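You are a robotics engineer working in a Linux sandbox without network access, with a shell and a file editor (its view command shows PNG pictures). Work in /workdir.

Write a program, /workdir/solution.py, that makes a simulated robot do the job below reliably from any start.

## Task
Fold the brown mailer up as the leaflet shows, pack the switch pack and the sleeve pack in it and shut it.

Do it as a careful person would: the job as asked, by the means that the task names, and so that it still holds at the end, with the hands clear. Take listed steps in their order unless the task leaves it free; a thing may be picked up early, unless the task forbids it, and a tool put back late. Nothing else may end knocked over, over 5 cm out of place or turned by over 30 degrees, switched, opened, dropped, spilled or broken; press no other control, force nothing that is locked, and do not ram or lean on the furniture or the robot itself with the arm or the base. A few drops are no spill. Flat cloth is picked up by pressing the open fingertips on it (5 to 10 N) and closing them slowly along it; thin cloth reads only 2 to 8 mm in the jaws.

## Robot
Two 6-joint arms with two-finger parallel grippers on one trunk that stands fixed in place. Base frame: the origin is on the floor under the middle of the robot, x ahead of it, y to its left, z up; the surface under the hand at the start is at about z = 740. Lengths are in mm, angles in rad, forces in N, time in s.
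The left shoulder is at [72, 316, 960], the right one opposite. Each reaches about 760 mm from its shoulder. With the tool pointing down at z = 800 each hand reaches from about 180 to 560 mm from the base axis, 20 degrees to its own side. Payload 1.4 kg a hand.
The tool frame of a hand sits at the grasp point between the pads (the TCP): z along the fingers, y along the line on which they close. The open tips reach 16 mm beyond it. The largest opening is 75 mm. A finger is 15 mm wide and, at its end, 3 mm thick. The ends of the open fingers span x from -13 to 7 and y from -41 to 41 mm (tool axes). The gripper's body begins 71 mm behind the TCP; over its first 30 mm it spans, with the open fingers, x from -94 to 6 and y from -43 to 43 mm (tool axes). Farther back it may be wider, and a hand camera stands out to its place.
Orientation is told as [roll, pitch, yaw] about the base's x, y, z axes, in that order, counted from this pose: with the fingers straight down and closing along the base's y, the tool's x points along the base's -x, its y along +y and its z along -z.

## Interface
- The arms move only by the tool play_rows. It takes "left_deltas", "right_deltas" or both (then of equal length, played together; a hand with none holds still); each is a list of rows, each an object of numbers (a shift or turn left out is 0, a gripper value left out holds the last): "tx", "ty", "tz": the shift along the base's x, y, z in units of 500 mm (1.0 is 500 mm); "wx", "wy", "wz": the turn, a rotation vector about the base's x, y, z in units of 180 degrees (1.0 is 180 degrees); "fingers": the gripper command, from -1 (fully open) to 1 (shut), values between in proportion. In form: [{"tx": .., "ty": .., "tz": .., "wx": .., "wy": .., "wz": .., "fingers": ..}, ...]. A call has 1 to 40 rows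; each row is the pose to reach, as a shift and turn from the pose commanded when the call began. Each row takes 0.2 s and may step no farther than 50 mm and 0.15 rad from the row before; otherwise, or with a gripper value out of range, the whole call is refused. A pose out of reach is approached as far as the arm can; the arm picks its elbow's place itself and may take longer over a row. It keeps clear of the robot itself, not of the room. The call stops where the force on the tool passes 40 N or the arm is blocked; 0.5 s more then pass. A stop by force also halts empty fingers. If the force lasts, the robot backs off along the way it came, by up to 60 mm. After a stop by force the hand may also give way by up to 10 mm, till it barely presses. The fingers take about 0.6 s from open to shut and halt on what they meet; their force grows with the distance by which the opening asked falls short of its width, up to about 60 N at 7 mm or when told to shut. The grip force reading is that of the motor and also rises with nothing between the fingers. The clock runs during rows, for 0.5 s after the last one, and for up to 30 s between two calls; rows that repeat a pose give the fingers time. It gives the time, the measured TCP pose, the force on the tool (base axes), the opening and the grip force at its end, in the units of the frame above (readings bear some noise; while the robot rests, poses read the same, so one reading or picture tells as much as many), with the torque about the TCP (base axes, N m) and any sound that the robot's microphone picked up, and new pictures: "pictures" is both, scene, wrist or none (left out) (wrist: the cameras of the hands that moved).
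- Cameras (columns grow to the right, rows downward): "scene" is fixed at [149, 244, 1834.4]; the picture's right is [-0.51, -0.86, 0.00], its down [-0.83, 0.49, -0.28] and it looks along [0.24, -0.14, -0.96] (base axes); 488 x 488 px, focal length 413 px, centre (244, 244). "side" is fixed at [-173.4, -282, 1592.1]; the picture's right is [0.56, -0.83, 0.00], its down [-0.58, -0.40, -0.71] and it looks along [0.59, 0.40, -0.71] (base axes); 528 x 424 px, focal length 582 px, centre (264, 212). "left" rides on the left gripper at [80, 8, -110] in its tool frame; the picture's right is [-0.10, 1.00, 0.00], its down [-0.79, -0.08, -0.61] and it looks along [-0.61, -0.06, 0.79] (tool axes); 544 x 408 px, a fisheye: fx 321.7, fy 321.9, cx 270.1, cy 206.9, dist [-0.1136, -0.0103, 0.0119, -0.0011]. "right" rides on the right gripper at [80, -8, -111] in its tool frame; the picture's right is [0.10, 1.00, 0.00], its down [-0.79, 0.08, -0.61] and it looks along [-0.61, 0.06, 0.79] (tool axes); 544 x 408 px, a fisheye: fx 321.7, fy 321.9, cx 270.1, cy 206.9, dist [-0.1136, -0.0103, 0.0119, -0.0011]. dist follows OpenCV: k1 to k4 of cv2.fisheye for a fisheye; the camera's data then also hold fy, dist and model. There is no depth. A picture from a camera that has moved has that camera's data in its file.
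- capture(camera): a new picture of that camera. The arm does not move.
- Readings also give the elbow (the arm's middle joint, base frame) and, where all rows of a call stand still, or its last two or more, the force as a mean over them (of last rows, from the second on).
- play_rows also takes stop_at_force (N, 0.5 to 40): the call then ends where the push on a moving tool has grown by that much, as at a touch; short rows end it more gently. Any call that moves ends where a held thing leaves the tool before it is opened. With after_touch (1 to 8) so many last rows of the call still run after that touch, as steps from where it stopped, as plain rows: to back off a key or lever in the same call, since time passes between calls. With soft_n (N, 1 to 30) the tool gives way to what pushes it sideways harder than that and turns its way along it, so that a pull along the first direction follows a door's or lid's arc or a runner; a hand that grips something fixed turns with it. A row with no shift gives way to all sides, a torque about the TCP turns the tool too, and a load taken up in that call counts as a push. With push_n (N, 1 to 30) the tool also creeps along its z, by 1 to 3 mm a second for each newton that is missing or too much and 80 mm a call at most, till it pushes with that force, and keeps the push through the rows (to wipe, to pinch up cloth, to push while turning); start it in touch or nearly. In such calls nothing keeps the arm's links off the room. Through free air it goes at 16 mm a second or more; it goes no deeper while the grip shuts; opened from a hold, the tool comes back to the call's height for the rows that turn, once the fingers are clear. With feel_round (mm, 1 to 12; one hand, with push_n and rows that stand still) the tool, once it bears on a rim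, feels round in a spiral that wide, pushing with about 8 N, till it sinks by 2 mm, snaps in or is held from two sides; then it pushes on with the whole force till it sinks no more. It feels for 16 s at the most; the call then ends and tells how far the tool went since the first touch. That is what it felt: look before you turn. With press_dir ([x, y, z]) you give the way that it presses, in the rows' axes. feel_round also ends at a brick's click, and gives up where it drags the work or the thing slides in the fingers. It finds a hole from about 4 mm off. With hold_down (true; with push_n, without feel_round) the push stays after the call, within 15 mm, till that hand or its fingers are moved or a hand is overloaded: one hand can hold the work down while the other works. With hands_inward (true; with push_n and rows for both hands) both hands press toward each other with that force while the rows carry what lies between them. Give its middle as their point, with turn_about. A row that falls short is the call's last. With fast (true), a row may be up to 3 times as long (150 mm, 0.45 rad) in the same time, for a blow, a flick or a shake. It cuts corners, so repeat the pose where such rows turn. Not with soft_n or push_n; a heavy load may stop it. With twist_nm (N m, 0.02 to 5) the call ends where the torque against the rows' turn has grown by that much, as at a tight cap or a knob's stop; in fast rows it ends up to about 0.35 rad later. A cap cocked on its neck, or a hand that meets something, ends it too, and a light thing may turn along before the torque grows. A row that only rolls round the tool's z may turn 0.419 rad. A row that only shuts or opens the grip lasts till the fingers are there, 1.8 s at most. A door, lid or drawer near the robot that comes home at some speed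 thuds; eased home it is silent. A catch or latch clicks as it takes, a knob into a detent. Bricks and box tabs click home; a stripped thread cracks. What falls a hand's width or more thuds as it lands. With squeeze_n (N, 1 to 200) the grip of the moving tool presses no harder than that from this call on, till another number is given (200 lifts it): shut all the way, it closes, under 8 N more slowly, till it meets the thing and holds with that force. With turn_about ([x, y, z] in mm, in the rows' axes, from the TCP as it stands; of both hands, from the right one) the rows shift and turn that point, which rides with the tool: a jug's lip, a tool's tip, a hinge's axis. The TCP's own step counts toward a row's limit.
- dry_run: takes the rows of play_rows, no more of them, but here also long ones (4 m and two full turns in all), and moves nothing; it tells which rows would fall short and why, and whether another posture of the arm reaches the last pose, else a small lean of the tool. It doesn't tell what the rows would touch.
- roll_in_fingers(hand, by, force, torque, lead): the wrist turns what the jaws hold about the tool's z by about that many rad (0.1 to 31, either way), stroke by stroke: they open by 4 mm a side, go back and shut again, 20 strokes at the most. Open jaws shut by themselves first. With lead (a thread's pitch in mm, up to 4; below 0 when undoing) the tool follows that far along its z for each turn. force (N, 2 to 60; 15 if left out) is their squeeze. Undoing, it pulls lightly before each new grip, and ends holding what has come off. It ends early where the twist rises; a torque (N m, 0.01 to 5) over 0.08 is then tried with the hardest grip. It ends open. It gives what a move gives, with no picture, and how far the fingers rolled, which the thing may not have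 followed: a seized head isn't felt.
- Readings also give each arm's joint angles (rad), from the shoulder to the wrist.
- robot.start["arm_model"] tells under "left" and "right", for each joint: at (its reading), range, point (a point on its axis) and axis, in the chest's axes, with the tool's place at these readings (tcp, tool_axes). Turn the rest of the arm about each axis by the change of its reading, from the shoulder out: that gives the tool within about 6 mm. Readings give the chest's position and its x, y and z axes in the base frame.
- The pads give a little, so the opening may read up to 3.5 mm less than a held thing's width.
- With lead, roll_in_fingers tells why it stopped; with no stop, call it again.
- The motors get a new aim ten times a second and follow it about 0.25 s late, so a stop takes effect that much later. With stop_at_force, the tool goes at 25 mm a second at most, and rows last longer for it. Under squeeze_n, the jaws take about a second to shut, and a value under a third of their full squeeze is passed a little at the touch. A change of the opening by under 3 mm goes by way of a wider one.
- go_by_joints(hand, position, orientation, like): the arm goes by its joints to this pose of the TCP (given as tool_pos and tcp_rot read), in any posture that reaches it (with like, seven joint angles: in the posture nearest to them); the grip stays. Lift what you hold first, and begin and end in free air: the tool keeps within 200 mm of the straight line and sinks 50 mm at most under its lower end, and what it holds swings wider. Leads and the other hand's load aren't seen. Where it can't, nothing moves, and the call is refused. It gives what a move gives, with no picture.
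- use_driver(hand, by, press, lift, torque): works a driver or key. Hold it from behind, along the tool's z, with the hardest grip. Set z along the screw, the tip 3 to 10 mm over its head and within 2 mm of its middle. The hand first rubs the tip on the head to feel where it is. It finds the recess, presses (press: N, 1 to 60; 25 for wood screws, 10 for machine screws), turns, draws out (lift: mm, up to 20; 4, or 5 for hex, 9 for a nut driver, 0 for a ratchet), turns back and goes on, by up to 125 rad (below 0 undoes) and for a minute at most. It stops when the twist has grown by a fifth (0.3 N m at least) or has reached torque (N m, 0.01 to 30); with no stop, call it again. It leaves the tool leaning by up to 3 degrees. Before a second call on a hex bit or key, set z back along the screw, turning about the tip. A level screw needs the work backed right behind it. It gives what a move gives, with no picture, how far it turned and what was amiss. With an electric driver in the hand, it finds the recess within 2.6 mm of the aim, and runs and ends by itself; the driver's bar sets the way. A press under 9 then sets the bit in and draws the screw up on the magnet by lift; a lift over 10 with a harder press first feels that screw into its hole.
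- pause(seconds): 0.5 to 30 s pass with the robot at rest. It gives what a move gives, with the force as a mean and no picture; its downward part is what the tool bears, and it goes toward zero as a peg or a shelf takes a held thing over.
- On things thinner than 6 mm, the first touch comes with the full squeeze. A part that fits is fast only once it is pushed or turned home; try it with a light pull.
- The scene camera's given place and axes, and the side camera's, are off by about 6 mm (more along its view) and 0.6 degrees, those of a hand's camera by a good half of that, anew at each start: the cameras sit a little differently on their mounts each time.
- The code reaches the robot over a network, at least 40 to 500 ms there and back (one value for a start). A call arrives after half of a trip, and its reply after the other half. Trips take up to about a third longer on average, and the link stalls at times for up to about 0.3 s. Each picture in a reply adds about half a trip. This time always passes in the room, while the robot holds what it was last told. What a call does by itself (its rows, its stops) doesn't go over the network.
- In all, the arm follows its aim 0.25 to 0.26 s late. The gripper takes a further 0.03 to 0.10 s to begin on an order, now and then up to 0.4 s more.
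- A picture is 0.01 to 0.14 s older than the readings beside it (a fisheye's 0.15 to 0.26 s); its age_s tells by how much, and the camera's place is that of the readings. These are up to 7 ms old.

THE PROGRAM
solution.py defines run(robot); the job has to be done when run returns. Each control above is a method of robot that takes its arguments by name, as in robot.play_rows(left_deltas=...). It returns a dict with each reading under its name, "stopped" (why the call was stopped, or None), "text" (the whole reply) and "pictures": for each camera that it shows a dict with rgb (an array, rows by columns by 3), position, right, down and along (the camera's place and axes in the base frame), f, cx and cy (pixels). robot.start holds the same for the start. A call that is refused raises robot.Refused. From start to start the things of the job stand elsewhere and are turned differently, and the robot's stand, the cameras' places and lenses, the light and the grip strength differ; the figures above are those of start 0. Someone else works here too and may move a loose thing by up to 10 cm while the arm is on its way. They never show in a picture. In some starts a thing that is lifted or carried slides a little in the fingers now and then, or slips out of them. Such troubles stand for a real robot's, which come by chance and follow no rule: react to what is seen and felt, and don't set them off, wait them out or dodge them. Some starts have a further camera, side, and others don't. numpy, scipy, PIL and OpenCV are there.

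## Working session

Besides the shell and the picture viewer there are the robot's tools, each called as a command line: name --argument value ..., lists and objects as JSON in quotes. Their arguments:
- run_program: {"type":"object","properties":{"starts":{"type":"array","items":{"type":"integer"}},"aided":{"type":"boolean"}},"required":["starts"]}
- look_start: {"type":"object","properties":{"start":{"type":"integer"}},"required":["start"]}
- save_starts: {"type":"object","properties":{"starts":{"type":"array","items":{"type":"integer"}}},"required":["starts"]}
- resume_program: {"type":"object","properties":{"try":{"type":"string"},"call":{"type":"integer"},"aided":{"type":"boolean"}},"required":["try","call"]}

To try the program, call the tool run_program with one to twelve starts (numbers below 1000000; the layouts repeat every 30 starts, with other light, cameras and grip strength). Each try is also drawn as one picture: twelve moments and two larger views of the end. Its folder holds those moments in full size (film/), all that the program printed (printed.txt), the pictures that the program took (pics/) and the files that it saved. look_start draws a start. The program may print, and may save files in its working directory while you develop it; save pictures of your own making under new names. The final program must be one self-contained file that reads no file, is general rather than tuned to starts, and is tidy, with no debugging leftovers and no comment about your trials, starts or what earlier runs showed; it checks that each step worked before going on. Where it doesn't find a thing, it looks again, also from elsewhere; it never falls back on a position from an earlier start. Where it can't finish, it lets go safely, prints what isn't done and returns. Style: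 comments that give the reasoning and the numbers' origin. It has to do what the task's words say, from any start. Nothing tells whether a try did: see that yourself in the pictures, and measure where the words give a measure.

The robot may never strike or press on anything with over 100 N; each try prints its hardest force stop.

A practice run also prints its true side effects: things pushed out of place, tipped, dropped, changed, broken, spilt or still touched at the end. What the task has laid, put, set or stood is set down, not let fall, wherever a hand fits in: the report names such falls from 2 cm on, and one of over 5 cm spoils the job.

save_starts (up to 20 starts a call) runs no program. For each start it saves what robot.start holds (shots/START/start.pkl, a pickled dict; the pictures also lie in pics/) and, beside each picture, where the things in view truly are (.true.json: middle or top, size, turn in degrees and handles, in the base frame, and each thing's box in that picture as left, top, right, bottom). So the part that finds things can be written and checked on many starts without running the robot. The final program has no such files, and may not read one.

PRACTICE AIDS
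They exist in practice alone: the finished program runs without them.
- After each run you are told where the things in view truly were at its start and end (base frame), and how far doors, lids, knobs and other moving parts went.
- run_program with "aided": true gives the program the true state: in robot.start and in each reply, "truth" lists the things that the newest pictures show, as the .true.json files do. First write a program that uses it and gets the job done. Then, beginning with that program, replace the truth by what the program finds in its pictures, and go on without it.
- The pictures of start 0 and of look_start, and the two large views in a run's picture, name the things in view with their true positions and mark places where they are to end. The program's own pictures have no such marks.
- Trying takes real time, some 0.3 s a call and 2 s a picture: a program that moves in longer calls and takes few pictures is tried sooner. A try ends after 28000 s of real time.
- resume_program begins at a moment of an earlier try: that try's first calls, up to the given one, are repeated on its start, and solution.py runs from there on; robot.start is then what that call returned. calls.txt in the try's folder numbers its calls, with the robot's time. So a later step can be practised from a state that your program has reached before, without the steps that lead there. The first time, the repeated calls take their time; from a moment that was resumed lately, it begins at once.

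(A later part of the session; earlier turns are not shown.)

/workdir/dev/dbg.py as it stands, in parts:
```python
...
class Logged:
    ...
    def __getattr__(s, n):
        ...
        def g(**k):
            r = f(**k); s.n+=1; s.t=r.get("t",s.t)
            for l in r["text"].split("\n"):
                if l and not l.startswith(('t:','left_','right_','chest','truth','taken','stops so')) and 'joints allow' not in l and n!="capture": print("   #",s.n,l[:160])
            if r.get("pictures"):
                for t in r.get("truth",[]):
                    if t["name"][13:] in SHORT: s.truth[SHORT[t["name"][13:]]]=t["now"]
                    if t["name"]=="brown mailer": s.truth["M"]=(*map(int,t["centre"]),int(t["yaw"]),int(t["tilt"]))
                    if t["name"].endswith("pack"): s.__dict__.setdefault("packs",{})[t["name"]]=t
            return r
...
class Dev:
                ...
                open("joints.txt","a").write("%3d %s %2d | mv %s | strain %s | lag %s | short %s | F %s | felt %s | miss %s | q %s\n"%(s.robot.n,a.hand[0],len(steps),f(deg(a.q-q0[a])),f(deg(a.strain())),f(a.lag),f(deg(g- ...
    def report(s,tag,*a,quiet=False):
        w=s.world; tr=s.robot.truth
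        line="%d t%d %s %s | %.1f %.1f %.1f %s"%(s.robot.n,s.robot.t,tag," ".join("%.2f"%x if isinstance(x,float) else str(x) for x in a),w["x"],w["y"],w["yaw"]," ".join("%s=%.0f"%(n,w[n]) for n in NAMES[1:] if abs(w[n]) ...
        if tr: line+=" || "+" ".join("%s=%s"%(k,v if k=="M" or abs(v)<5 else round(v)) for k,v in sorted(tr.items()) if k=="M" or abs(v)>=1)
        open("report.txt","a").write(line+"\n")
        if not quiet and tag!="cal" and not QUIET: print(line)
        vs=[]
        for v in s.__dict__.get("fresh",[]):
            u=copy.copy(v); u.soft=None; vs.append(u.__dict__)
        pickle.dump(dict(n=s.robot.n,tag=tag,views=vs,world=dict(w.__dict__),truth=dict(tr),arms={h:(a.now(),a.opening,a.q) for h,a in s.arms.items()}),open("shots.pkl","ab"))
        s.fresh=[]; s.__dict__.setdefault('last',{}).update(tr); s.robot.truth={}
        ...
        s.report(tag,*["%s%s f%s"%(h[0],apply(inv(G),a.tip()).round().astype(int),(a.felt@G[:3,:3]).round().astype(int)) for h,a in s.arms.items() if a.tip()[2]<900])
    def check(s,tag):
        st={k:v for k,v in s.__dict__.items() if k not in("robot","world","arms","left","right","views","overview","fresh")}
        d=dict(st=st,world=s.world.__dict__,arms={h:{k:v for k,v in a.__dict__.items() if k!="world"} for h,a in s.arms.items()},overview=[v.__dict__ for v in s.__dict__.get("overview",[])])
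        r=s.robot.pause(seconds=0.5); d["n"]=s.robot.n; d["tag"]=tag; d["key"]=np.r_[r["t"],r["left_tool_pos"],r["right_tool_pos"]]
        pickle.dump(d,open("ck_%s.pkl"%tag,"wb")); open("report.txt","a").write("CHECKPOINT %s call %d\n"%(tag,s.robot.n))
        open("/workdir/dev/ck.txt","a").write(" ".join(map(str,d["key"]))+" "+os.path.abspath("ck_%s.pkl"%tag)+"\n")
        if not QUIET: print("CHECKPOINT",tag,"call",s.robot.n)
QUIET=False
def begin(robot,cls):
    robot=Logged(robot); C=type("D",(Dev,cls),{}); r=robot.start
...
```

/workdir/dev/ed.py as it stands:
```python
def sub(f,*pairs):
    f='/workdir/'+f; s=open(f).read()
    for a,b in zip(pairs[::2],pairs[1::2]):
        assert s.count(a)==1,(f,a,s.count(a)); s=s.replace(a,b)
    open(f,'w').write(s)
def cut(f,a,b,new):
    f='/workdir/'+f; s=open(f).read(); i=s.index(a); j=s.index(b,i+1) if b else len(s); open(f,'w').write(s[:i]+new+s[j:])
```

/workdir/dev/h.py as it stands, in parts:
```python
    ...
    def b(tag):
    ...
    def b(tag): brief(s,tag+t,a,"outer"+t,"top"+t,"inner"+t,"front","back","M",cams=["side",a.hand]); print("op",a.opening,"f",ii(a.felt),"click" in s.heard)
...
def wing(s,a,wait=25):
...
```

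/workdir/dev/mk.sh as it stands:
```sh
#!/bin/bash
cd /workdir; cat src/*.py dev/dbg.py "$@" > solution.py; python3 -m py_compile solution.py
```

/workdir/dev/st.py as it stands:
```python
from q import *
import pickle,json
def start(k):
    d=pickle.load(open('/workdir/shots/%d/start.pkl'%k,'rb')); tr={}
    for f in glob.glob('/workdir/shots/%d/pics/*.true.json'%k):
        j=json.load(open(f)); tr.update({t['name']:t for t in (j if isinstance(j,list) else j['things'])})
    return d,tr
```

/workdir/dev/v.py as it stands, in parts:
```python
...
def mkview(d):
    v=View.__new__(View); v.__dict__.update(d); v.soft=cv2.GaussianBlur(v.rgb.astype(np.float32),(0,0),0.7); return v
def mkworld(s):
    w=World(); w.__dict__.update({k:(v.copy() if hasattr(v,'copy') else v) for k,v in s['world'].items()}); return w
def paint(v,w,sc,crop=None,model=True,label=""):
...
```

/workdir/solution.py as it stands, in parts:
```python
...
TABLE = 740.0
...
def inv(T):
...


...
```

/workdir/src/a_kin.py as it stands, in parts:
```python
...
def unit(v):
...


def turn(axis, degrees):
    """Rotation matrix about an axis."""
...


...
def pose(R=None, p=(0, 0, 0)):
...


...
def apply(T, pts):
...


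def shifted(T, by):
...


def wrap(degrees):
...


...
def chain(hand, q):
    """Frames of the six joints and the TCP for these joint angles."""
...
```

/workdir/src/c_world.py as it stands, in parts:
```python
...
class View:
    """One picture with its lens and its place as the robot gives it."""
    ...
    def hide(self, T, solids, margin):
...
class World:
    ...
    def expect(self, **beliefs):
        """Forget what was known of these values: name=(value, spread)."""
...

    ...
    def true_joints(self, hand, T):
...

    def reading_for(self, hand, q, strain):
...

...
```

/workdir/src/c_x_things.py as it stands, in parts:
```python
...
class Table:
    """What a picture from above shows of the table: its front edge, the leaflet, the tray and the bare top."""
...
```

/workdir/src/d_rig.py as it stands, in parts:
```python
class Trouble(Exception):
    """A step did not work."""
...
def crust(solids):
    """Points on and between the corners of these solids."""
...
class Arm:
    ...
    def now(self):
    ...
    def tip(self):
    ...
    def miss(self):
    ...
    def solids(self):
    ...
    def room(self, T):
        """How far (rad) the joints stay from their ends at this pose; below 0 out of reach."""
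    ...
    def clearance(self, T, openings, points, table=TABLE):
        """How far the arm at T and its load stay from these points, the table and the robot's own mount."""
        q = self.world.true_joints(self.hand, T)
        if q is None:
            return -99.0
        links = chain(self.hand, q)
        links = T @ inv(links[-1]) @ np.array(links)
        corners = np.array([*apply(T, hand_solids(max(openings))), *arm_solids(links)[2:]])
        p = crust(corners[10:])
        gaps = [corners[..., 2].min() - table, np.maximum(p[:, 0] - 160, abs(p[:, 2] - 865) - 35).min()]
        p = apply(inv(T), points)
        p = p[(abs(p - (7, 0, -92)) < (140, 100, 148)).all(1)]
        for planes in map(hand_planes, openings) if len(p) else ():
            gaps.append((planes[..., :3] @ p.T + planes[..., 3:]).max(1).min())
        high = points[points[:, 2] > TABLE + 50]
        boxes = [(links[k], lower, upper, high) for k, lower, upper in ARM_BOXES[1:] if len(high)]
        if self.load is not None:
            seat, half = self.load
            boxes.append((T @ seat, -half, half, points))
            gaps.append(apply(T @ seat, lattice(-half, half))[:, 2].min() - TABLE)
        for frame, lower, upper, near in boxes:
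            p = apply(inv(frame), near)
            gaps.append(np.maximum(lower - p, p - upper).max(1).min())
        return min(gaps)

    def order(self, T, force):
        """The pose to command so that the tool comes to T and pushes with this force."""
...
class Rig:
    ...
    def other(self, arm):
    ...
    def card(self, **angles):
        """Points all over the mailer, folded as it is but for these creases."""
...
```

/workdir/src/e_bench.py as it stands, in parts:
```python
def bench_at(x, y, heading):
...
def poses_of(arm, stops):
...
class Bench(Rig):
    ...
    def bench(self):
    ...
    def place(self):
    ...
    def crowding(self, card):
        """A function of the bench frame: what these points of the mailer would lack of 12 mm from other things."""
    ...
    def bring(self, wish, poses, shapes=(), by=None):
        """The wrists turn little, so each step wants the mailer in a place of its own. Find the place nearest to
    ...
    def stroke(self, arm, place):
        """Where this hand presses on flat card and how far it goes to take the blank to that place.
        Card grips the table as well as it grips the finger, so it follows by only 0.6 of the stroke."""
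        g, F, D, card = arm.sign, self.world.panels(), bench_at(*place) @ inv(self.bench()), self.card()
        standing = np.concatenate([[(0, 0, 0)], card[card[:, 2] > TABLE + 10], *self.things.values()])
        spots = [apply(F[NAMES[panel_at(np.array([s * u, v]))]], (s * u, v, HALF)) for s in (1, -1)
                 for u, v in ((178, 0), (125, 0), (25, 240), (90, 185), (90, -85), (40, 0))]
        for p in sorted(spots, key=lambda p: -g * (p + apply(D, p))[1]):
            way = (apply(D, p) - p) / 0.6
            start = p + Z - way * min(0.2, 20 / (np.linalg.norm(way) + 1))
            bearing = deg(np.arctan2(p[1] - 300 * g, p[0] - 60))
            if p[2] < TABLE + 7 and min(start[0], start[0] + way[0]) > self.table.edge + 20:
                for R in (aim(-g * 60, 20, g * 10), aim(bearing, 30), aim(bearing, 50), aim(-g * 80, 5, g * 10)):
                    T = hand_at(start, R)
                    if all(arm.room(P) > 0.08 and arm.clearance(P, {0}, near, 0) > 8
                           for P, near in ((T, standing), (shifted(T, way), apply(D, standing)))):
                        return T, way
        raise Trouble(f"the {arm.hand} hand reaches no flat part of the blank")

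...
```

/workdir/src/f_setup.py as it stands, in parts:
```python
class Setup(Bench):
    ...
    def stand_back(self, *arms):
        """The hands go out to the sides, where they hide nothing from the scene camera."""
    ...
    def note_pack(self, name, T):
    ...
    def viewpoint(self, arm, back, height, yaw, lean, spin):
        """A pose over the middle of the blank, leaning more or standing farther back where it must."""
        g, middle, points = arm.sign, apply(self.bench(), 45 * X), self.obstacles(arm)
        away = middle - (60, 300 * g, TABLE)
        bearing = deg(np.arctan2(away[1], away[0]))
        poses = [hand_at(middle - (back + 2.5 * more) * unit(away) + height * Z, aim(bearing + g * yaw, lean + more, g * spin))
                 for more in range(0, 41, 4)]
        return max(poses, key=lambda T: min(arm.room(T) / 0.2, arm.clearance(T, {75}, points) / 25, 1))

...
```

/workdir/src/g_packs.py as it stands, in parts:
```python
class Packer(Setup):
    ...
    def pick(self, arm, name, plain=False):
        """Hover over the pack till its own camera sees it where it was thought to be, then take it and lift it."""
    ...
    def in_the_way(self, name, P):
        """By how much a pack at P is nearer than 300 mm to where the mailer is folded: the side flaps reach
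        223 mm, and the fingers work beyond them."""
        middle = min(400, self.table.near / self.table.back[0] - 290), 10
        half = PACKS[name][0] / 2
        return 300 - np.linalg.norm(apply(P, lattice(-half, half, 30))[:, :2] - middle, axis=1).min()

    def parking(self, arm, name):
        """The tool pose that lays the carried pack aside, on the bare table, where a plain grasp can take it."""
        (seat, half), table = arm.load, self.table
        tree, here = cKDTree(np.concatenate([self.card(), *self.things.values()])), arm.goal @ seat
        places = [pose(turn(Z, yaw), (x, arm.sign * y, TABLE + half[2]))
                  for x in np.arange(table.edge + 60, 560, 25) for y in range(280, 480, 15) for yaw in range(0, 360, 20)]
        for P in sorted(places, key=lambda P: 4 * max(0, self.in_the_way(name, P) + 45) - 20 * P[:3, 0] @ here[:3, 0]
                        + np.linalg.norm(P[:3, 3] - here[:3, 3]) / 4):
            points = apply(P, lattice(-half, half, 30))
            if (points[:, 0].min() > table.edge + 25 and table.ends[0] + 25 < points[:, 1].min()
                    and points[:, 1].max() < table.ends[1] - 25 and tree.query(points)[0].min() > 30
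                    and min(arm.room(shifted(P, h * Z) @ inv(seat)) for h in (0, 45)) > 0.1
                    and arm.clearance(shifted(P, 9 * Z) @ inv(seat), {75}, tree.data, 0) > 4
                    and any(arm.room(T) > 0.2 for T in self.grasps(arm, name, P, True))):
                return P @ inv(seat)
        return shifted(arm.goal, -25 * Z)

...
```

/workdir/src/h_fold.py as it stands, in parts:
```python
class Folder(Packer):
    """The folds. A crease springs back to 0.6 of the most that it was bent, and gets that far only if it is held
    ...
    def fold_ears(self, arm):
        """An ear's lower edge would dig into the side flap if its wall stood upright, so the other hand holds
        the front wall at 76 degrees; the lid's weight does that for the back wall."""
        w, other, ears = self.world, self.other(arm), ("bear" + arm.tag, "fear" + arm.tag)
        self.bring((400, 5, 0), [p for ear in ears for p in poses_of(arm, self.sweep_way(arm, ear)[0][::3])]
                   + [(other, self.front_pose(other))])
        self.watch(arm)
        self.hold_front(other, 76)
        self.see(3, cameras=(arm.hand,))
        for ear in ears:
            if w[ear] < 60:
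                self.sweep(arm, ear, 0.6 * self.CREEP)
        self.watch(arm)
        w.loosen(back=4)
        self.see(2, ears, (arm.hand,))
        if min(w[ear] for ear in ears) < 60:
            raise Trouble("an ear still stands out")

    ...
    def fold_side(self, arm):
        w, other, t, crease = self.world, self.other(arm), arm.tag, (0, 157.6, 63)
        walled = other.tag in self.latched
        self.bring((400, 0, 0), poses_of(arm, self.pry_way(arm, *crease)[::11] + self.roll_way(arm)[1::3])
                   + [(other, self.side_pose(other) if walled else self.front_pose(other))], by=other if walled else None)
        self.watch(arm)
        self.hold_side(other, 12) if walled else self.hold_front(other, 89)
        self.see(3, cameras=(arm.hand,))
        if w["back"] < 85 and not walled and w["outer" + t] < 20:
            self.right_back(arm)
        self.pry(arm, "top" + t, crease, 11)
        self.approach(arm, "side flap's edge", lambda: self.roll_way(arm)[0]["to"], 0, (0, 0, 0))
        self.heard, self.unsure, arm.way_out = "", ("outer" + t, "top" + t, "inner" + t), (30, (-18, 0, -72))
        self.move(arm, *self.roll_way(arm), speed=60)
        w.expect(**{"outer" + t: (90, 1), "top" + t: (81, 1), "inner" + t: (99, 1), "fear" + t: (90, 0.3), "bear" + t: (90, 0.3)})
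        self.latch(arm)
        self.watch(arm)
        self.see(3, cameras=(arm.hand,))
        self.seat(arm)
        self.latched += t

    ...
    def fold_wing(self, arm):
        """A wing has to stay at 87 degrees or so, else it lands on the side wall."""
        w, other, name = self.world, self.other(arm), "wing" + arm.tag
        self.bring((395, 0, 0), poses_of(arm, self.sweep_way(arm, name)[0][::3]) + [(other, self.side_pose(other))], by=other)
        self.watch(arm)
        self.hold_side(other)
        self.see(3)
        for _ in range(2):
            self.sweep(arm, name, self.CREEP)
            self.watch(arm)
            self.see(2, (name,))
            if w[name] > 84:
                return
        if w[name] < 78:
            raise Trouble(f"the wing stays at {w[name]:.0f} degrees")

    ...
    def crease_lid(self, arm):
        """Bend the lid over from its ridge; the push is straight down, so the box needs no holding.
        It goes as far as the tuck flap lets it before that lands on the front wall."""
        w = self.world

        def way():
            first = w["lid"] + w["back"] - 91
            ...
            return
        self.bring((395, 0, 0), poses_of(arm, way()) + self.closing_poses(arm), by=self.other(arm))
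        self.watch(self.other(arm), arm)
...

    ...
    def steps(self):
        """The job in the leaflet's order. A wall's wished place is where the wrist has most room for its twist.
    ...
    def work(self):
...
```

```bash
                *[(f"lay the {name} aside", self.lay_aside, name) for name in PACKS],
                ("fold the back wall", self.fold_wall, L, "back", (400, 30, 35), 151),
                ("lift the front wall", self.fold_wall, R, "front", (430, 15, 18), 105),
                ("fold the front wall", self.fold_wall, L, "front", (428, 4, 7), 151),
                *[(f"fold the {arm.hand} ears", self.fold_ears, arm) for arm in (L, R)],
                *[(f"fold the {arm.hand} side wall", self.fold_side, arm) for arm in (R, L)],
                ("pack the switch pack", self.pack, "switch pack", 3),
                ("pack the sleeve pack", self.pack, "sleeve pack", 21),
                ("fold the tuck flap", self.fold_tuck, L),
                *[(f"fold the {arm.hand} wing", self.fold_wing, arm) for arm in (L, R)],
                ("crease the lid", self.crease_lid, L),
                ("shut the lid", self.shut_lid, L)]

    def work(self):
        steps = self.steps()
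        try:
            while steps:
                self.attempt(*steps[0])
                steps.pop(0)
            print("The mailer is folded, packed and shut.")
        except Trouble:
            print("Not done:", "; ".join(step[0] for step in steps))
        for action, arm in itertools.product((self.release, self.rest), self.arms.values()):
            try:
                action(arm)
            except (Trouble, self.robot.Refused) as trouble:
                print(f"clear the {arm.hand} hand: {trouble}")


def run(robot):
    Folder(robot).work()
E
grep -n "S=lambda" dev/h.py | cut -c1-150; cd dev; python3 -c "
from q import *
print(low_corner(aim(90,42),56), aim(90,42))"
```

```text
192:        l,t=w["lid"],w["tuck"]; O=ori(90,42,0); S=lambda x,h:put(s,(x+45,45,h),O,56); watch(s,a,60)
[ 6.  0. 16.] [[-0.   -1.    0.  ]
 [-0.74  0.    0.67]
 [-0.67  0.   -0.74]]
```

```bash
cd /workdir; cat > dev/mock.py <<'E'
"""mock.py k1 k2 .. [v]: kinematic dry run of the whole program on saved layouts"""
from st import *
import sys,time,traceback
class Rb:
    class Refused(Exception): pass
def tele(a,T):
    q=a.world.true_joints(a.hand,T); a.q=a.world.reading_for(a.hand,q,np.zeros(6)); a.told=chain(a.hand,a.q)[-1]
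class Mock(Folder):
    rows=0; verbose=False
    def play(s,plans,**o):
        n=max(map(len,plans.values())); s.rows+=n+4; who=[f.name for f in traceback.extract_stack()[-5:-1] if f.name not in("move","attempt","work")]
        for k in range(n):
            for a,p in plans.items():
                T,F,op=p[min(k,len(p)-1)]; a.order(T,F); tele(a,T)
                if op is not None: a.opening=op if op>0 else {"ear":2,"front wall":2,"back ear":2,"tuck flap":2,"side wall":8.5,"side flap's edge":8.5,"switch pack":54,"sleeve pack":45}.get(a.task,0)
            if k%3 and k<n-1: continue
            for a in plans:
                ld,a.load=a.load,None
                for what,v in (("room",a.room(a.goal)*100),("thing",a.clearance(a.goal,{round(a.opening)},np.concatenate([[(0,0,0)],*[p for n_,p in s.things.items() if n_!=a.task]]),0)-2),("arm",a.clearance(a.goal,{round(a.opening)},crust(s.other(a).solids()),0)+3)):
                    key=(a.tag,what,"/".join(who[-2:]))
                    if v<0: s.bad[key]=min(s.bad.get(key,0),round(v))
                a.load=ld
    def settle(s,*a,**k): pass
    def wait(s,t): s.rows+=5*t
    def track(s): return False
    def view(s,n): return n
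    def see(s,moved=1,doubt=(),cameras=(),**b):
        s.world.expect(**{n:((40 if 'ear' in n else 22) if v[1]==15 else v[0],1) for n,v in b.items()})
        c=s.crowding(s.card())(s.bench())
        if c>8: s.bad["crowd",]=round(c)
    def seat(s,a): s.heard=""; s._n=0; Folder.seat(s,a)
    def release(s,*a):
        if any(x.task=="top" for x in a): s.heard="click"
        Folder.release(s,*a)
    def drag(s,g): s.drags+=1; Folder.drag(s,g)
    def survey(s):
        v=View('scene',s.robot.start['pictures']['scene'])
        for a in s.arms.values(): v.hide(v.T,a.solids(),3)
        m=s.tr['brown mailer']; s.world.expect(x=(m['centre'][0],1),y=(m['centre'][1],1),yaw=(m['yaw'],1)); s.stand_back(s.left,s.right)
        s.table,s.packs=Table(v),{}; s.things={"leaflet":s.table.leaflet,"tray":s.table.tray}
        for n in PACKS: s.note_pack(n,pose(turn(Z,s.tr[n]['yaw']),s.tr[n]['centre']))
    def note_things(s): pass
    def seat_camera(s,a,v): return True
    def attempt(s,what,step,*args):
        s.bad={}; s.drags=0; t0=time.process_time()
        try: step(*args)
        except Trouble as e: print("  !!",what,e,s.place().round(),[f.name for f in traceback.extract_tb(e.__traceback__)][2:]); raise
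        if s.bad or s.verbose or s.drags>7: print("  ",what,s.place().round(),"t%d cpu%.0f d%d"%(s.rows/5,time.process_time()-t0,s.drags),*[" ".join(k)+"=%d"%v for k,v in s.bad.items()],s.packs[args[0]][:2,3].round() if 'aside' in what else "")
def mock(k,verbose=False):
    global find_pack
    r=Rb(); r.start,tr=start(k); s=Mock(r); s.tr=tr; s.verbose=verbose; s.world.fit=lambda *a,**k:1.0
    Folder.pick.__globals__['find_pack']=lambda v,n,*a:s.packs[n]
    print("start",k); t0=time.time()
    try:
        for st in s.steps(): s.attempt(*st)
    except Trouble: pass
    print("   edge %d near %d  t%d cpu %d"%(s.table.edge,s.table.near/s.table.back[0],s.rows/5,time.time()-t0)); return s
if __name__=="__main__":
    for k in sys.argv[1:]:
        if k!="v": mock(int(k),"v" in sys.argv)
E
cd dev; timeout 550 python3 mock.py 26 v
```

```text
start 26
   find the things [392.  27.  14.] t7 cpu0 d0 
   measure the left arm [392.  27.  14.] t30 cpu1 d0 
   measure the right arm [392.  27.  14.] t55 cpu1 d0 
   place the things [392.  27.  14.] t55 cpu0 d0 
   lay the switch pack aside [392.  27.  14.] t72 cpu8 d0 [ 404. -317.]
   lay the sleeve pack aside [392.  27.  14.] t72 cpu0 d0 [565. 377.]
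   fold the back wall [405.  35.  15.] t164 cpu2 d1 
   lift the front wall [435.  15.   6.] t224 cpu2 d1 
   fold the front wall [435.  15.   6.] t285 cpu0 d0 
   fold the left ears [410.   5.   0.] t361 cpu2 d1 
   fold the right ears [410.   5.   0.] t428 cpu1 d0 
   fold the right side wall [390.   0.  -3.] t525 cpu4 d1 
   fold the left side wall [390.   0.  -3.] t588 cpu2 d0 
   pack the switch pack [400.   0. -48.] t646 cpu3 d0 
   pack the sleeve pack [400.   0.  48.] t702 cpu3 d0 
   fold the tuck flap [395.   0. -12.] t767 cpu2 d0 
   fold the left wing [395.   0.   0.] t812 cpu2 d0 
   fold the right wing [395.   0.   0.] t867 cpu2 d0 
   crease the lid [415.   0.   0.] t938 cpu3 d0 
   shut the lid [415.   0.   0.] t1001 cpu1 d0 
   edge 280 near 769  t1001 cpu 40
```

```bash
cd /workdir/dev; python3 - <<'E'
from ed import *
sub('src/d_rig.py','[:, 2].min() - TABLE)','[:, 2].min() - table)')
sub('dev/mock.py','''    def drag(s,g)''','''    def bring(s,wish,poses,*a,**k):
        if s.verbose:
            D=bench_at(*wish)@inv(s.bench()); th=np.concatenate(list(s.things.values()))
            print("      at wish:",*["%d%s r%.2f c%d"%(i,x.tag,x.room(D@T),x.clearance(D@T,{30},th,0)) for i,(x,T) in enumerate(poses) if x.room(D@T)<.08 or x.clearance(D@T,{30},th,0)<8])
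        Folder.bring(s,wish,poses,*a,**k)
    def drag(s,g)''')
E
(timeout 550 python3 mock.py 26 v > /tmp/m1.txt &  timeout 550 python3 mock.py 0 v > /tmp/m2.txt; wait); grep -B1 -A1 "wish: [0-9]" /tmp/m1.txt | grep -v "^--"; grep aside /tmp/m1.txt; grep -v "at wish" /tmp/m2.txt
```

```text
   lift the front wall [435.  -0.   6.] t225 cpu1 d1 
      at wish: 0L r0.08 c27
   fold the front wall [435.  -0.   6.] t285 cpu0 d0 
      at wish: 5L r0.44 c2
   fold the left ears [410.   5.   0.] t362 cpu1 d1 
   fold the right wing [395.   0.   0.] t842 cpu1 d0 
      at wish: 9L r0.65 c0
   crease the lid [415.   0.   0.] t913 cpu2 d0 
   lay the switch pack aside [392.  27.  14.] t75 cpu0 d0 [ 415. -400.]
   lay the sleeve pack aside [392.  27.  14.] t75 cpu0 d0 [565. 377.]
start 0
   find the things [401. 179.  62.] t5 cpu0 d0 
   measure the left arm [401. 179.  62.] t27 cpu0 d0 
   measure the right arm [401. 179.  62.] t53 cpu1 d0 
   place the things [401. 179.  62.] t53 cpu0 d0 
   lay the switch pack aside [401. 179.  62.] t76 cpu1 d0 [ 520. -355.]
   lay the sleeve pack aside [401. 179.  62.] t76 cpu0 d0 [453. 497.]
   fold the back wall [385.  35.  15.] t196 cpu2 d4 
   lift the front wall [432.   1.   6.] t257 cpu1 d1 
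   fold the front wall [432.   1.   6.] t318 cpu0 d0 
   fold the left ears [410.   5.   0.] t395 cpu1 d1 
   fold the right ears [410.   5.   0.] t462 cpu1 d0 
   fold the right side wall [410.   5.   0.] t531 cpu1 d0 
   fold the left side wall [410.   5.   0.] t594 cpu1 d0 
   pack the switch pack [400.   0. -48.] t655 cpu3 d0 
   pack the sleeve pack [400.   0.  48.] t712 cpu3 d0 
   fold the tuck flap [395.   0. -12.] t776 cpu1 d0 
   fold the left wing [395.   0.   0.] t822 cpu1 d0 
   fold the right wing [395.   0.   0.] t877 cpu1 d0 
   crease the lid [415.   0.   0.] t948 cpu2 d0 
   shut the lid [415.   0.   0.] t1012 cpu1 d0 
   edge 185 near 633  t1012 cpu 23
```

```bash
cd /workdir/dev; python3 - <<'E'
from ed import *
sub('src/h_fold.py','self.bring((400, 5, 0)','self.bring((412, 3, 0)','self.bring((400, 0, 0)','self.bring((405, 0, 0)',
'self.bring((395, 0, 0), poses_of(arm, self.sweep','self.bring((408, 0, 0), poses_of(arm, self.sweep','self.bring((395, 0, 0), poses_of(arm, way','self.bring((408, 0, 0), poses_of(arm, way')
cut('dev/dbg.py','    def report(s','    def check(s','''    def report(s,tag,*a):
        w=s.world; tr=s.robot.truth; last=s.__dict__.setdefault('last',{}); new=[k for k in sorted(tr) if k!="M" and (abs(tr[k]-last.get(k,0))>2.5 or tag.startswith("see") and abs(tr[k]-w[k])>4)]
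        line="%d t%d %s %s | %.0f,%.0f,%.0f"%(s.robot.n,s.robot.t,tag," ".join("%.2f"%x if isinstance(x,float) else str(x) for x in a),*s.place())
        if "M" in tr: M=tr["M"]; line+=" e(%.0f,%.0f,%.0f)%s"%(w["x"]-M[0],w["y"]-M[1],wrap(w["yaw"]-M[3])," tilt%d"%M[4] if M[4]>2 else "")
        line+=" "+" ".join("%s=%.0f%s"%(k,tr[k],"/%.0f"%w[k] if tag.startswith("see") and abs(tr[k]-w[k])>2 else "") for k in new)
        for n,t in s.robot.__dict__.pop("packs",{}).items():
            c=np.array(t["centre"])
            if np.linalg.norm(c-last.get(n,0))>4 and (tag.startswith("see") or "down" in tag) and not (last.get(n+"in") and np.linalg.norm(c[:2]-s.place()[:2])<30):
                line+=" %s%s,%d"%(n[:2],ii(c),t["tilt"]); last[n]=c; last[n+"in"]=np.linalg.norm(c[:2]-s.place()[:2])<30
        open("report.txt","a").write(line+"\\n"); last.update({k:tr[k] for k in new})
        vs=[]
        for v in s.__dict__.get("fresh",[]):
            u=copy.copy(v); u.soft=None; u.rgb=cv2.imencode(".jpg",u.rgb,[1,96,7,0x111111])[1]; u.hidden=cv2.imencode(".png",u.hidden)[1]; vs.append(u.__dict__)
        pickle.dump(dict(n=s.robot.n,tag=tag,views=vs,world=dict(w.__dict__),truth=dict(tr),arms={h:(a.now(),a.opening,a.q) for h,a in s.arms.items()}),open("shots.pkl","ab"))
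        s.fresh=[]; s.robot.truth={}
    def see(s,*a,**k):
        sh="FAIL"
        try: sh=super().see(*a,**k); return sh
        finally: s.report("see:"+caller(),sh)
    def track(s):
        r=super().track()
        if r and caller()!="see": s.report("MOVED:"+caller())
        return r
    def snap(s,tag,arm):
        if "truth" in s.robot.start or PEEK:
            for c in ("side" if "side" in s.fixed else "scene",arm.hand): s.view(c)
        s.report(tag,arm.tag,ii(apply(inv(s.bench()),arm.tip())),"m"+ii(arm.miss()@s.bench()[:3,:3]),"op%.1f"%arm.opening)
    def move(s,arm,*a,**k):
        super().move(arm,*a,**k); s.mover=arm.hand
        if caller() in SNAP: s.snap(caller(),arm)
    def wait(s,t):
        s.snap("top",s.arms[s.mover]); super().wait(t)
    def attempt(s,what,step,*args):
        done=s.__dict__.setdefault("finished",[])
        if what in done: return
        if len(done)>=UPTO: raise Trouble("upto")
        open("report.txt","a").write("== %d %s\\n"%(len(done),what))
        try: super().attempt(what,step,*args)
        finally:
            if s.__dict__.get("fresh"): s.report("see:end")
        done.append(what); s.check("s%d"%len(done))
''')
sub('dev/dbg.py','QUIET=False\n','''QUIET=True; SNAP={"latch","shut_lid","set_down"}; UPTO=99; PEEK=False
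import builtins,sys
def print(*a,**k):
    line=" ".join(map(str,a)); open("report.txt","a").write("!! "+line[:200]+"\\n")
    if line.startswith(("Not done","The mailer")): builtins.print(line[:60])
def ii(v): return "("+",".join("%d"%round(x) for x in v)+")"
def caller(): return sys._getframe(2).f_code.co_name
def run(robot):
    s,tag=begin(robot,Folder)
    try: s.work()
    except Exception: print(traceback.format_exc()[-200:]); raise
''','''(*map(int,t["centre"]),int(t["yaw"]),int(t["tilt"]))''','''(*t["centre"],t["yaw"],t["tilt"])''','"CHECKPOINT %s call %d\\n"%(tag,s.robot.n)','"ck %d t%d\\n"%(s.robot.n,s.robot.t)')
sub('dev/v.py','v.__dict__.update(d); v.soft','''v.__dict__.update(d)
    if v.rgb.ndim<3: v.rgb=cv2.imdecode(v.rgb,1); v.hidden=cv2.imdecode(v.hidden,0)
    v.soft''')
E
cat > r.sh <<'E'
#!/bin/bash
# r.sh RUN [first step] [last step]
sed -n "/^== ${2:-0} /,/^== $(( ${3:-98} + 1 )) /p" /workdir/runs/$1*/report.txt | sed -E 's/fear/f/g; s/bear/b/g; s/outer/o/g; s/inner/i/g; s/ top([LR])/ t\1/g; s/wing([LR])/w\1/g; s/see:(fold_)?//; s/ t[0-9]+ / /; s/ +\|//' | cut -c1-200
E
(timeout 570 python3 mock.py $(seq 1 14) > /tmp/m1.txt 2>&1 &  timeout 570 python3 mock.py $(seq 15 29) > /tmp/m2.txt 2>&1; wait); cat /tmp/m1.txt /tmp/m2.txt | tr '\n' '~' | sed 's/~   edge/ edge/g; s/~/\n/g' | cut -c1-220
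```

```text
start 1 edge 260 near 750  t1008 cpu 19
start 2 edge 270 near 747  t972 cpu 18
start 3 edge 275 near 752  t980 cpu 17
start 4 edge 220 near 703  t1003 cpu 18
start 5
   measure the left arm [ 339.  155. -115.] t34 cpu1 d0 L thing calibrate/travel=-25 L arm calibrate/travel=-20  edge 190 near 684  t1045 cpu 19
start 6 edge 205 near 699  t969 cpu 18
start 7
   fold the back wall [375.  35.  18.] t195 cpu2 d3 L thing mock/fold_wall=-4  edge 165 near 646  t980 cpu 17
start 8 edge 285 near 795  t979 cpu 17
start 9 edge 245 near 747  t967 cpu 17
start 10 edge 215 near 690  t953 cpu 17
start 11 edge 215 near 719  t977 cpu 17
start 12
   fold the back wall [375.  35.  18.] t194 cpu1 d3 L thing mock/fold_wall=-4  edge 180 near 630  t981 cpu 18
start 13
   fold the right side wall [385.  30.  -9.] t585 cpu3 d1 R thing drag/drag=-11 R arm drag/drag=-6 R thing watch/travel=-6 R arm watch/travel=-1  edge 245 near 755  t1044 cpu 21
start 14 edge 235 near 697  t982 cpu 17
start 15 edge 180 near 673  t988 cpu 19
start 16 edge 285 near 778  t994 cpu 18
start 17 edge 275 near 766  t969 cpu 16
start 18 edge 270 near 752  t980 cpu 17
start 19
  !! fold the back wall the right hand can't reach [578. -88. 781.] [545.  37. 144.] ['bring', 'bring', 'drag', 'drag', 'travel', 'route'] edge 280 near 799  t81 cpu 1
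start 20 edge 280 near 743  t978 cpu 16
start 21 edge 315 near 793  t993 cpu 18
start 22 edge 215 near 705  t999 cpu 17
start 23 edge 280 near 745  t964 cpu 16
start 24 edge 285 near 779  t967 cpu 17
start 25 edge 230 near 741  t954 cpu 16
start 26 edge 280 near 769  t952 cpu 18
start 27 edge 270 near 759  t937 cpu 17
start 28 edge 235 near 728  t960 cpu 17
start 29 edge 235 near 702  t973 cpu 17
```

```bash
cd /workdir/dev; python3 - <<'E'
from ed import *
sub('src/e_bench.py','''                           for P, near in ((T, standing), (shifted(T, way), apply(D, standing)))):''',
'''                           for P, near in ((T, standing), (shifted(T, 22 * Z), standing), (shifted(T, way), later),
                                           (shifted(T, way) @ pose(None, -60 * Z), later))):''',
'''        standing = np.concatenate([[(0, 0, 0)], card[card[:, 2] > TABLE + 10], *self.things.values()])
''','''        raised = card[card[:, 2] > TABLE + 10]
        standing, later = (np.concatenate([[(0, 0, 0)], p, *self.things.values()]) for p in (raised, apply(D, raised)))
''')
sub('src/g_packs.py','return 300 - np','return 315 - np','nearer than 300 mm','nearer than 315 mm','(name, P) + 45','(name, P) + 35')
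sub('src/f_setup.py','''(back + 2.5 * more) * unit(away)''','''(back + farther) * unit(away)''','''for more in range(0, 41, 4)]''','''for farther in (0, 25, -25, 50, -50, 80, -80, 120) for more in range(0, 31, 6)]''',
'''        return max(poses, key=lambda T: min(arm.room(T) / 0.2, arm.clearance(T, {75}, points) / 25, 1))''','''        return next((T for T in poses if arm.room(T) > 0.2 and arm.clearance(T, {75}, points) > 35), arm.goal)''')
E
timeout 500 python3 mock.py 5 13 19 | cut -c1-200; cd ..; bash dev/mk.sh
```

```text
start 5
   edge 190 near 684  t1037 cpu 21
start 13
   edge 245 near 755  t1040 cpu 23
start 19
   edge 280 near 799  t1005 cpu 20
```

run_program --starts '[26,0,3,19]' --aided true

```text
start 26: the program ran to its end; ended at 27 s after 18 calls; force stops 0; side effects: none; picture: runs/071_start26/film.png
truly, at the start (base frame, mm): brown mailer middle [392.0, 27.0, 742.0], turned -76.0 degrees; switch pack middle [404.0, -317.0, 749.0], turned -107.0 degrees; brown mailer inside top [395.0, 28.0, 743.0], turned -76.0 degrees; sleeve pack middle [565.0, 377.0, 748.0], turned 3.0 degrees; brown mailer right front ear middle [336.0, -105.0, 742.0], turned to -0.0 degrees (shut 90.0, open 0.0); brown mailer right outer wall middle [421.0, -93.0, 742.0], turned to -0.0 degrees (shut 90.0, open 0.0); brown mailer right wall top middle [429.0, -126.0, 742.0], turned to -0.0 degrees (shut 90.0, open 0.0); brown mailer right inner wall middle [437.0, -158.0, 742.0], turned to -0.0 degrees (shut 90.0, open 0.0); brown mailer front wall middle [307.0, 7.0, 742.0], turned to -0.0 degrees (shut 90.0, open 0.0); brown mailer right back ear middle [502.0, -64.0, 742.0], turned to -0.0 degrees (shut 90.0, open 0.0); brown mailer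 back wall middle [476.0, 48.0, 742.0], turned to -0.0 degrees (shut 90.0, open 0.0); brown mailer left front ear middle [281.0, 119.0, 742.0], turned to -0.0 degrees (shut 90.0, open 0.0); brown mailer left inner wall middle [346.0, 213.0, 742.0], turned to -0.0 degrees (shut 90.0, open 0.0); brown mailer left outer wall middle [362.0, 148.0, 742.0], turned to -0.0 degrees (shut 90.0, open 0.0); brown mailer right lid wing middle [584.0, -33.0, 742.0], turned to -0.0 degrees (shut 90.0, open 0.0); brown mailer left wall top middle [354.0, 181.0, 742.0], turned to -0.0 degrees (shut 90.0, open 0.0)
truly, at the end (base frame, mm): brown mailer middle [392.0, 27.0, 742.0], turned -76.0 degrees; switch pack middle [404.0, -317.0, 749.0], turned -107.0 degrees; brown mailer inside top [395.0, 28.0, 743.0], turned -76.0 degrees; sleeve pack middle [565.0, 377.0, 748.0], turned 3.0 degrees; brown mailer left inner wall middle [346.0, 213.0, 742.0], turned to -0.0 degrees (shut 90.0, open 0.0); brown mailer left wall top middle [354.0, 181.0, 742.0], turned to -0.0 degrees (shut 90.0, open 0.0); brown mailer left outer wall middle [362.0, 148.0, 742.0], turned to -0.0 degrees (shut 90.0, open 0.0); scrap tray middle [505.0, -590.0, 754.0], turned -90.0 degrees; brown mailer right inner wall middle [437.0, -158.0, 742.0], turned to -0.0 degrees (shut 90.0, open 0.0); brown mailer left front ear middle [281.0, 119.0, 742.0], turned to -0.0 degrees (shut 90.0, open 0.0); brown mailer left back ear middle [447.0, 159.0, 742.0], turned to -0.0 degrees (shut 90.0, open 0.0); brown mailer right front ear middle [336.0, -105.0, 742.0], turned to -0.0 degrees (shut 90.0, open 0.0); rusty switch middle [410.0, -700.0, 744.0], turned -85.0 degrees; brown mailer right wall top middle [429.0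, -126.0, 742.0], turned to -0.0 degrees (shut 90.0, open 0.0); brown mailer right outer wall middle [421.0, -93.0, 742.0], turned to -0.0 degrees (shut 90.0, open 0.0); brown mailer left lid wing middle [535.0, 170.0, 742.0], turned to -0.0 degrees (shut 90.0, open 0.0)
truly, parts that move: brown mailer right front ear turns from 90 (shut) to 0 (open) degrees: -0 at the start, -0 to -0 on the way, -0 at the end; brown mailer right outer wall turns from 90 (shut) to 0 (open) degrees: -0 at the start, -0 to -0 on the way, -0 at the end; brown mailer right wall top turns from 90 (shut) to 0 (open) degrees: -0 at the start, -0 to -0 on the way, -0 at the end; brown mailer right inner wall turns from 90 (shut) to 0 (open) degrees: -0 at the start, -0 to -0 on the way, -0 at the end; brown mailer front wall turns from 90 (shut) to 0 (open) degrees: -0 at the start, -0 to -0 on the way, -0 at the end; brown mailer right back ear turns from 90 (shut) to 0 (open) degrees: -0 at the start, -0 to -0 on the way, -0 at the end; brown mailer back wall turns from 90 (shut) to 0 (open) degrees: -0 at the start, -0 to -0 on the way, -0 at the end; brown mailer left front ear turns from 90 (shut) to 0 (open) degrees: -0 at the start, -0 to -0 on the way, -0 at the end
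Not done: find the things; measure the left arm; measure the

start 0: the program crashed; ended at 8 s after 4 calls; force stops 0; side effects: none; picture: runs/071_start0/film.png
truly, at the start (base frame, mm): brown mailer middle [401.0, 179.0, 742.0], turned -28.0 degrees; switch pack middle [436.0, -243.0, 749.0], turned 123.0 degrees; brown mailer inside top [403.0, 182.0, 743.0], turned -28.0 degrees; sleeve pack middle [453.0, 497.0, 748.0], turned -148.0 degrees; scrap tray middle [405.0, -490.0, 754.0], turned -90.0 degrees; rusty switch middle [310.0, -600.0, 744.0], turned -85.0 degrees; switch lead middle [455.0, -587.0, 742.0]; brown mailer left lid wing middle [389.0, 381.0, 742.0], turned to -0.0 degrees (shut 90.0, open 0.0); brown mailer left inner wall middle [232.0, 267.0, 742.0], turned to -0.0 degrees (shut 90.0, open 0.0); brown mailer left back ear middle [339.0, 308.0, 742.0], turned to -0.0 degrees (shut 90.0, open 0.0); bright switch middle [450.0, -625.0, 744.0], turned -96.0 degrees; brown mailer left wall top middle [261.0, 252.0, 742.0], turned to -0.0 degrees (shut 90.0, open 0.0); brown mailer left outer wall middle [291.0, 236.0, 742.0], turned to -0.0 degrees (shut 90.0, open 0.0); brown mailer lid middle [481.0, 332.0, 742.0], turned to 0.0 degrees (shut 90.0, open 0.0); brown mailer tuck flap middle [519.0, 404.0, 741.0], turned to 0.0 degrees (shut 90.0, open 0.0); brown mailer back wall middle [442.0, 256.0, 742.0], turned to -0.0 degrees (shut 90.0, open 0.0)
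truly, at the end (base frame, mm): brown mailer middle [401.0, 179.0, 742.0], turned -28.0 degrees; switch pack middle [436.0, -243.0, 749.0], turned 123.0 degrees; brown mailer inside top [403.0, 182.0, 743.0], turned -28.0 degrees; sleeve pack middle [453.0, 497.0, 748.0], turned -148.0 degrees; rusty switch middle [310.0, -600.0, 744.0], turned -85.0 degrees; scrap tray middle [405.0, -490.0, 754.0], turned -90.0 degrees; brown mailer left lid wing middle [389.0, 381.0, 742.0], turned to -0.0 degrees (shut 90.0, open 0.0); brown mailer left inner wall middle [232.0, 267.0, 742.0], turned to -0.0 degrees (shut 90.0, open 0.0); brown mailer left back ear middle [339.0, 308.0, 742.0], turned to -0.0 degrees (shut 90.0, open 0.0); brown mailer left wall top middle [261.0, 252.0, 742.0], turned to -0.0 degrees (shut 90.0, open 0.0); switch lead middle [455.0, -587.0, 742.0]; bright switch middle [450.0, -625.0, 744.0], turned -96.0 degrees; brown mailer left outer wall middle [291.0, 236.0, 742.0], turned to -0.0 degrees (shut 90.0, open 0.0); brown mailer lid middle [481.0, 332.0, 742.0], turned to 0.0 degrees (shut 90.0, open 0.0); brown mailer tuck flap middle [519.0, 404.0, 741.0], turned to 0.0 degrees (shut 90.0, open 0.0)
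truly, parts that move: brown mailer left lid wing turns from 90 (shut) to 0 (open) degrees: -0 at the start, -0 to -0 on the way, -0 at the end; brown mailer left inner wall turns from 90 (shut) to 0 (open) degrees: -0 at the start, -0 to -0 on the way, -0 at the end; brown mailer left back ear turns from 90 (shut) to 0 (open) degrees: -0 at the start, -0 to -0 on the way, -0 at the end; brown mailer left wall top turns from 90 (shut) to 0 (open) degrees: -0 at the start, -0 to -0 on the way, -0 at the end; brown mailer left outer wall turns from 90 (shut) to 0 (open) degrees: -0 at the start, -0 to -0 on the way, -0 at the end; brown mailer lid turns from 90 (shut) to 0 (open) degrees: 0 at the start, 0 to 0 on the way, 0 at the end; brown mailer tuck flap turns from 90 (shut) to 0 (open) degrees: 0 at the start, 0 to 0 on the way, 0 at the end; brown mailer back wall turns from 90 (shut) to 0 (open) degrees: -0 at the start, -0 to -0 on the way, -0 at the end
Traceback (most recent call last):
  File "solution.py", line 2094, in run
    try: s.work()
         ~~~~~~^^
  File "solution.py", line 1987, in work
    self.attempt(*steps[0])
    ~~~~~~~~~~~~^^^^^^^^^^^
  File "solution.py", line 2077, in attempt
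    done.append(what); s.check("s%d"%len(done))
                       ~~~~~~~^^^^^^^^^^^^^^^^^
  File "solution.py", line 2082, in check
    pickle.dump(d,open("ck_%s.pkl"%tag,"wb")); open("report.txt","a").write("ck %d t%d\n"%(s.robot.n,s.robot.t))
    ~~~~~~~~~~~^^^^^^^^^^^^^^^^^^^^^^^^^^^^^^
_pickle.PicklingError: Can't pickle <class '<run_path>.Table'>: import of module '<run_path>' failed

start 3: the program crashed; ended at 11 s after 4 calls; force stops 0; side effects: none; picture: runs/071_start3/film.png
truly, at the start (base frame, mm): brown mailer middle [389.0, 71.0, 742.0], turned -83.0 degrees; switch pack middle [399.0, -279.0, 749.0], turned -32.0 degrees; brown mailer inside top [393.0, 71.0, 743.0], turned -83.0 degrees; sleeve pack middle [617.0, 483.0, 748.0], turned -118.0 degrees; brown mailer right front ear middle [318.0, -54.0, 742.0], turned to -0.0 degrees (shut 90.0, open 0.0); brown mailer front wall middle [303.0, 60.0, 742.0], turned to -0.0 degrees (shut 90.0, open 0.0); brown mailer right outer wall middle [404.0, -52.0, 742.0], turned to -0.0 degrees (shut 90.0, open 0.0); brown mailer right wall top middle [408.0, -86.0, 742.0], turned to -0.0 degrees (shut 90.0, open 0.0); brown mailer right inner wall middle [412.0, -119.0, 742.0], turned to -0.0 degrees (shut 90.0, open 0.0); brown mailer left front ear middle [290.0, 174.0, 742.0], turned to -0.0 degrees (shut 90.0, open 0.0); brown mailer right back ear middle [488.0, -33.0, 742.0], turned to -0.0 degrees (shut 90.0, open 0.0); brown mailer back wall middle [475.0, 81.0, 742.0], turned to -0.0 degrees (shut 90.0, open 0.0); brown mailer left outer wall middle [374.0, 194.0, 742.0], turned to -0.0 degrees (shut 90.0, open 0.0); brown mailer left inner wall middle [366.0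, 260.0, 742.0], turned to -0.0 degrees (shut 90.0, open 0.0); brown mailer left wall top middle [370.0, 227.0, 742.0], turned to -0.0 degrees (shut 90.0, open 0.0); brown mailer left back ear middle [460.0, 195.0, 742.0], turned to -0.0 degrees (shut 90.0, open 0.0)
truly, at the end (base frame, mm): brown mailer middle [389.0, 71.0, 742.0], turned -83.0 degrees; switch pack middle [399.0, -279.0, 749.0], turned -32.0 degrees; brown mailer inside top [393.0, 71.0, 743.0], turned -83.0 degrees; sleeve pack middle [617.0, 483.0, 748.0], turned -118.0 degrees; rusty switch middle [410.0, -600.0, 744.0], turned -85.0 degrees; brown mailer left inner wall middle [366.0, 260.0, 742.0], turned to -0.0 degrees (shut 90.0, open 0.0); scrap tray middle [505.0, -490.0, 754.0], turned -90.0 degrees; brown mailer left wall top middle [370.0, 227.0, 742.0], turned to -0.0 degrees (shut 90.0, open 0.0)
truly, parts that move: brown mailer right front ear turns from 90 (shut) to 0 (open) degrees: -0 at the start, -0 to -0 on the way, -0 at the end; brown mailer front wall turns from 90 (shut) to 0 (open) degrees: -0 at the start, -0 to -0 on the way, -0 at the end; brown mailer right outer wall turns from 90 (shut) to 0 (open) degrees: -0 at the start, -0 to -0 on the way, -0 at the end; brown mailer right wall top turns from 90 (shut) to 0 (open) degrees: -0 at the start, -0 to -0 on the way, -0 at the end; brown mailer right inner wall turns from 90 (shut) to 0 (open) degrees: -0 at the start, -0 to -0 on the way, -0 at the end; brown mailer left front ear turns from 90 (shut) to 0 (open) degrees: -0 at the start, -0 to -0 on the way, -0 at the end; brown mailer right back ear turns from 90 (shut) to 0 (open) degrees: -0 at the start, -0 to -0 on the way, -0 at the end; brown mailer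 back wall turns from 90 (shut) to 0 (open) degrees: -0 at the start, -0 to -0 on the way, -0 at the end
Traceback (most recent call last):
  File "solution.py", line 2094, in run
    try: s.work()
         ~~~~~~^^
  File "solution.py", line 1987, in work
    self.attempt(*steps[0])
    ~~~~~~~~~~~~^^^^^^^^^^^
  File "solution.py", line 2077, in attempt
    done.append(what); s.check("s%d"%len(done))
                       ~~~~~~~^^^^^^^^^^^^^^^^^
  File "solution.py", line 2082, in check
    pickle.dump(d,open("ck_%s.pkl"%tag,"wb")); open("report.txt","a").write("ck %d t%d\n"%(s.robot.n,s.robot.t))
    ~~~~~~~~~~~^^^^^^^^^^^^^^^^^^^^^^^^^^^^^^
_pickle.PicklingError: Can't pickle <class '<run_path>.Table'>: import of module '<run_path>' failed

start 19: the program ran to its end; ended at 40 s after 21 calls; force stops 0; side effects: none; picture: runs/071_start19/film.png
truly, at the start (base frame, mm): brown mailer middle [545.0, 37.0, 742.0], turned 54.0 degrees; switch pack middle [554.0, -392.0, 749.0], turned -56.0 degrees; brown mailer inside top [542.0, 39.0, 743.0], turned 54.0 degrees; sleeve pack middle [435.0, 346.0, 748.0], turned 82.0 degrees; brown mailer tuck flap middle [340.0, 186.0, 741.0], turned to 0.0 degrees (shut 90.0, open 0.0); brown mailer left lid wing middle [344.0, 54.0, 742.0], turned to -0.0 degrees (shut 90.0, open 0.0); brown mailer lid middle [406.0, 138.0, 742.0], turned to 0.0 degrees (shut 90.0, open 0.0); brown mailer right lid wing middle [466.0, 223.0, 742.0], turned to -0.0 degrees (shut 90.0, open 0.0); brown mailer back wall middle [475.0, 88.0, 742.0], turned to -0.0 degrees (shut 90.0, open 0.0); brown mailer left back ear middle [409.0, -6.0, 742.0], turned to -0.0 degrees (shut 90.0, open 0.0); scrap tray middle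 [505.0, -590.0, 754.0], turned -90.0 degrees; rusty switch middle [410.0, -700.0, 744.0], turned -85.0 degrees; brown mailer right back ear middle [543.0, 180.0, 742.0], turned to -0.0 degrees (shut 90.0, open 0.0); brown mailer left outer wall middle [473.0, -64.0, 742.0], turned to -0.0 degrees (shut 90.0, open 0.0); brown mailer left wall top middle [453.0, -91.0, 742.0], turned to -0.0 degrees (shut 90.0, open 0.0); brown mailer left inner wall middle [433.0, -118.0, 742.0], turned to -0.0 degrees (shut 90.0, open 0.0)
truly, at the end (base frame, mm): brown mailer middle [545.0, 37.0, 742.0], turned 54.0 degrees; switch pack middle [554.0, -392.0, 749.0], turned -56.0 degrees; brown mailer inside top [542.0, 39.0, 743.0], turned 54.0 degrees; sleeve pack middle [435.0, 346.0, 748.0], turned 82.0 degrees; brown mailer tuck flap middle [340.0, 186.0, 741.0], turned to 0.0 degrees (shut 90.0, open 0.0); brown mailer right lid wing middle [466.0, 223.0, 742.0], turned to -0.0 degrees (shut 90.0, open 0.0); scrap tray middle [505.0, -590.0, 754.0], turned -90.0 degrees; brown mailer lid middle [406.0, 138.0, 742.0], turned to 0.0 degrees (shut 90.0, open 0.0); rusty switch middle [410.0, -700.0, 744.0], turned -85.0 degrees; brown mailer left inner wall middle [433.0, -118.0, 742.0], turned to -0.0 degrees (shut 90.0, open 0.0); brown mailer left wall top middle [453.0, -91.0, 742.0], turned to -0.0 degrees (shut 90.0, open 0.0); brown mailer right back ear middle [543.0, 180.0, 742.0], turned to -0.0 degrees (shut 90.0, open 0.0); brown mailer left lid wing middle [344.0, 54.0, 742.0], turned to -0.0 degrees (shut 90.0, open 0.0); brown mailer back wall middle [475.0, 88.0, 742.0], turned to -0.0 degrees (shut 90.0, open 0.0); brown mailer left outer wall middle [473.0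, -64.0, 742.0], turned to -0.0 degrees (shut 90.0, open 0.0); switch lead middle [555.0, -687.0, 742.0]
truly, parts that move: brown mailer tuck flap turns from 90 (shut) to 0 (open) degrees: 0 at the start, 0 to 0 on the way, 0 at the end; brown mailer left lid wing turns from 90 (shut) to 0 (open) degrees: -0 at the start, -0 to -0 on the way, -0 at the end; brown mailer lid turns from 90 (shut) to 0 (open) degrees: 0 at the start, 0 to 0 on the way, 0 at the end; brown mailer right lid wing turns from 90 (shut) to 0 (open) degrees: -0 at the start, -0 to -0 on the way, -0 at the end; brown mailer back wall turns from 90 (shut) to 0 (open) degrees: -0 at the start, -0 to -0 on the way, -0 at the end; brown mailer left back ear turns from 90 (shut) to 0 (open) degrees: -0 at the start, -0 to -0 on the way, -0 at the end; brown mailer right back ear turns from 90 (shut) to 0 (open) degrees: -0 at the start, -0 to -0 on the way, -0 at the end; brown mailer left outer wall turns from 90 (shut) to 0 (open) degrees: -0 at the start, -0 to -0 on the way, -0 at the end
Not done: find the things; measure the left arm; measure the
```

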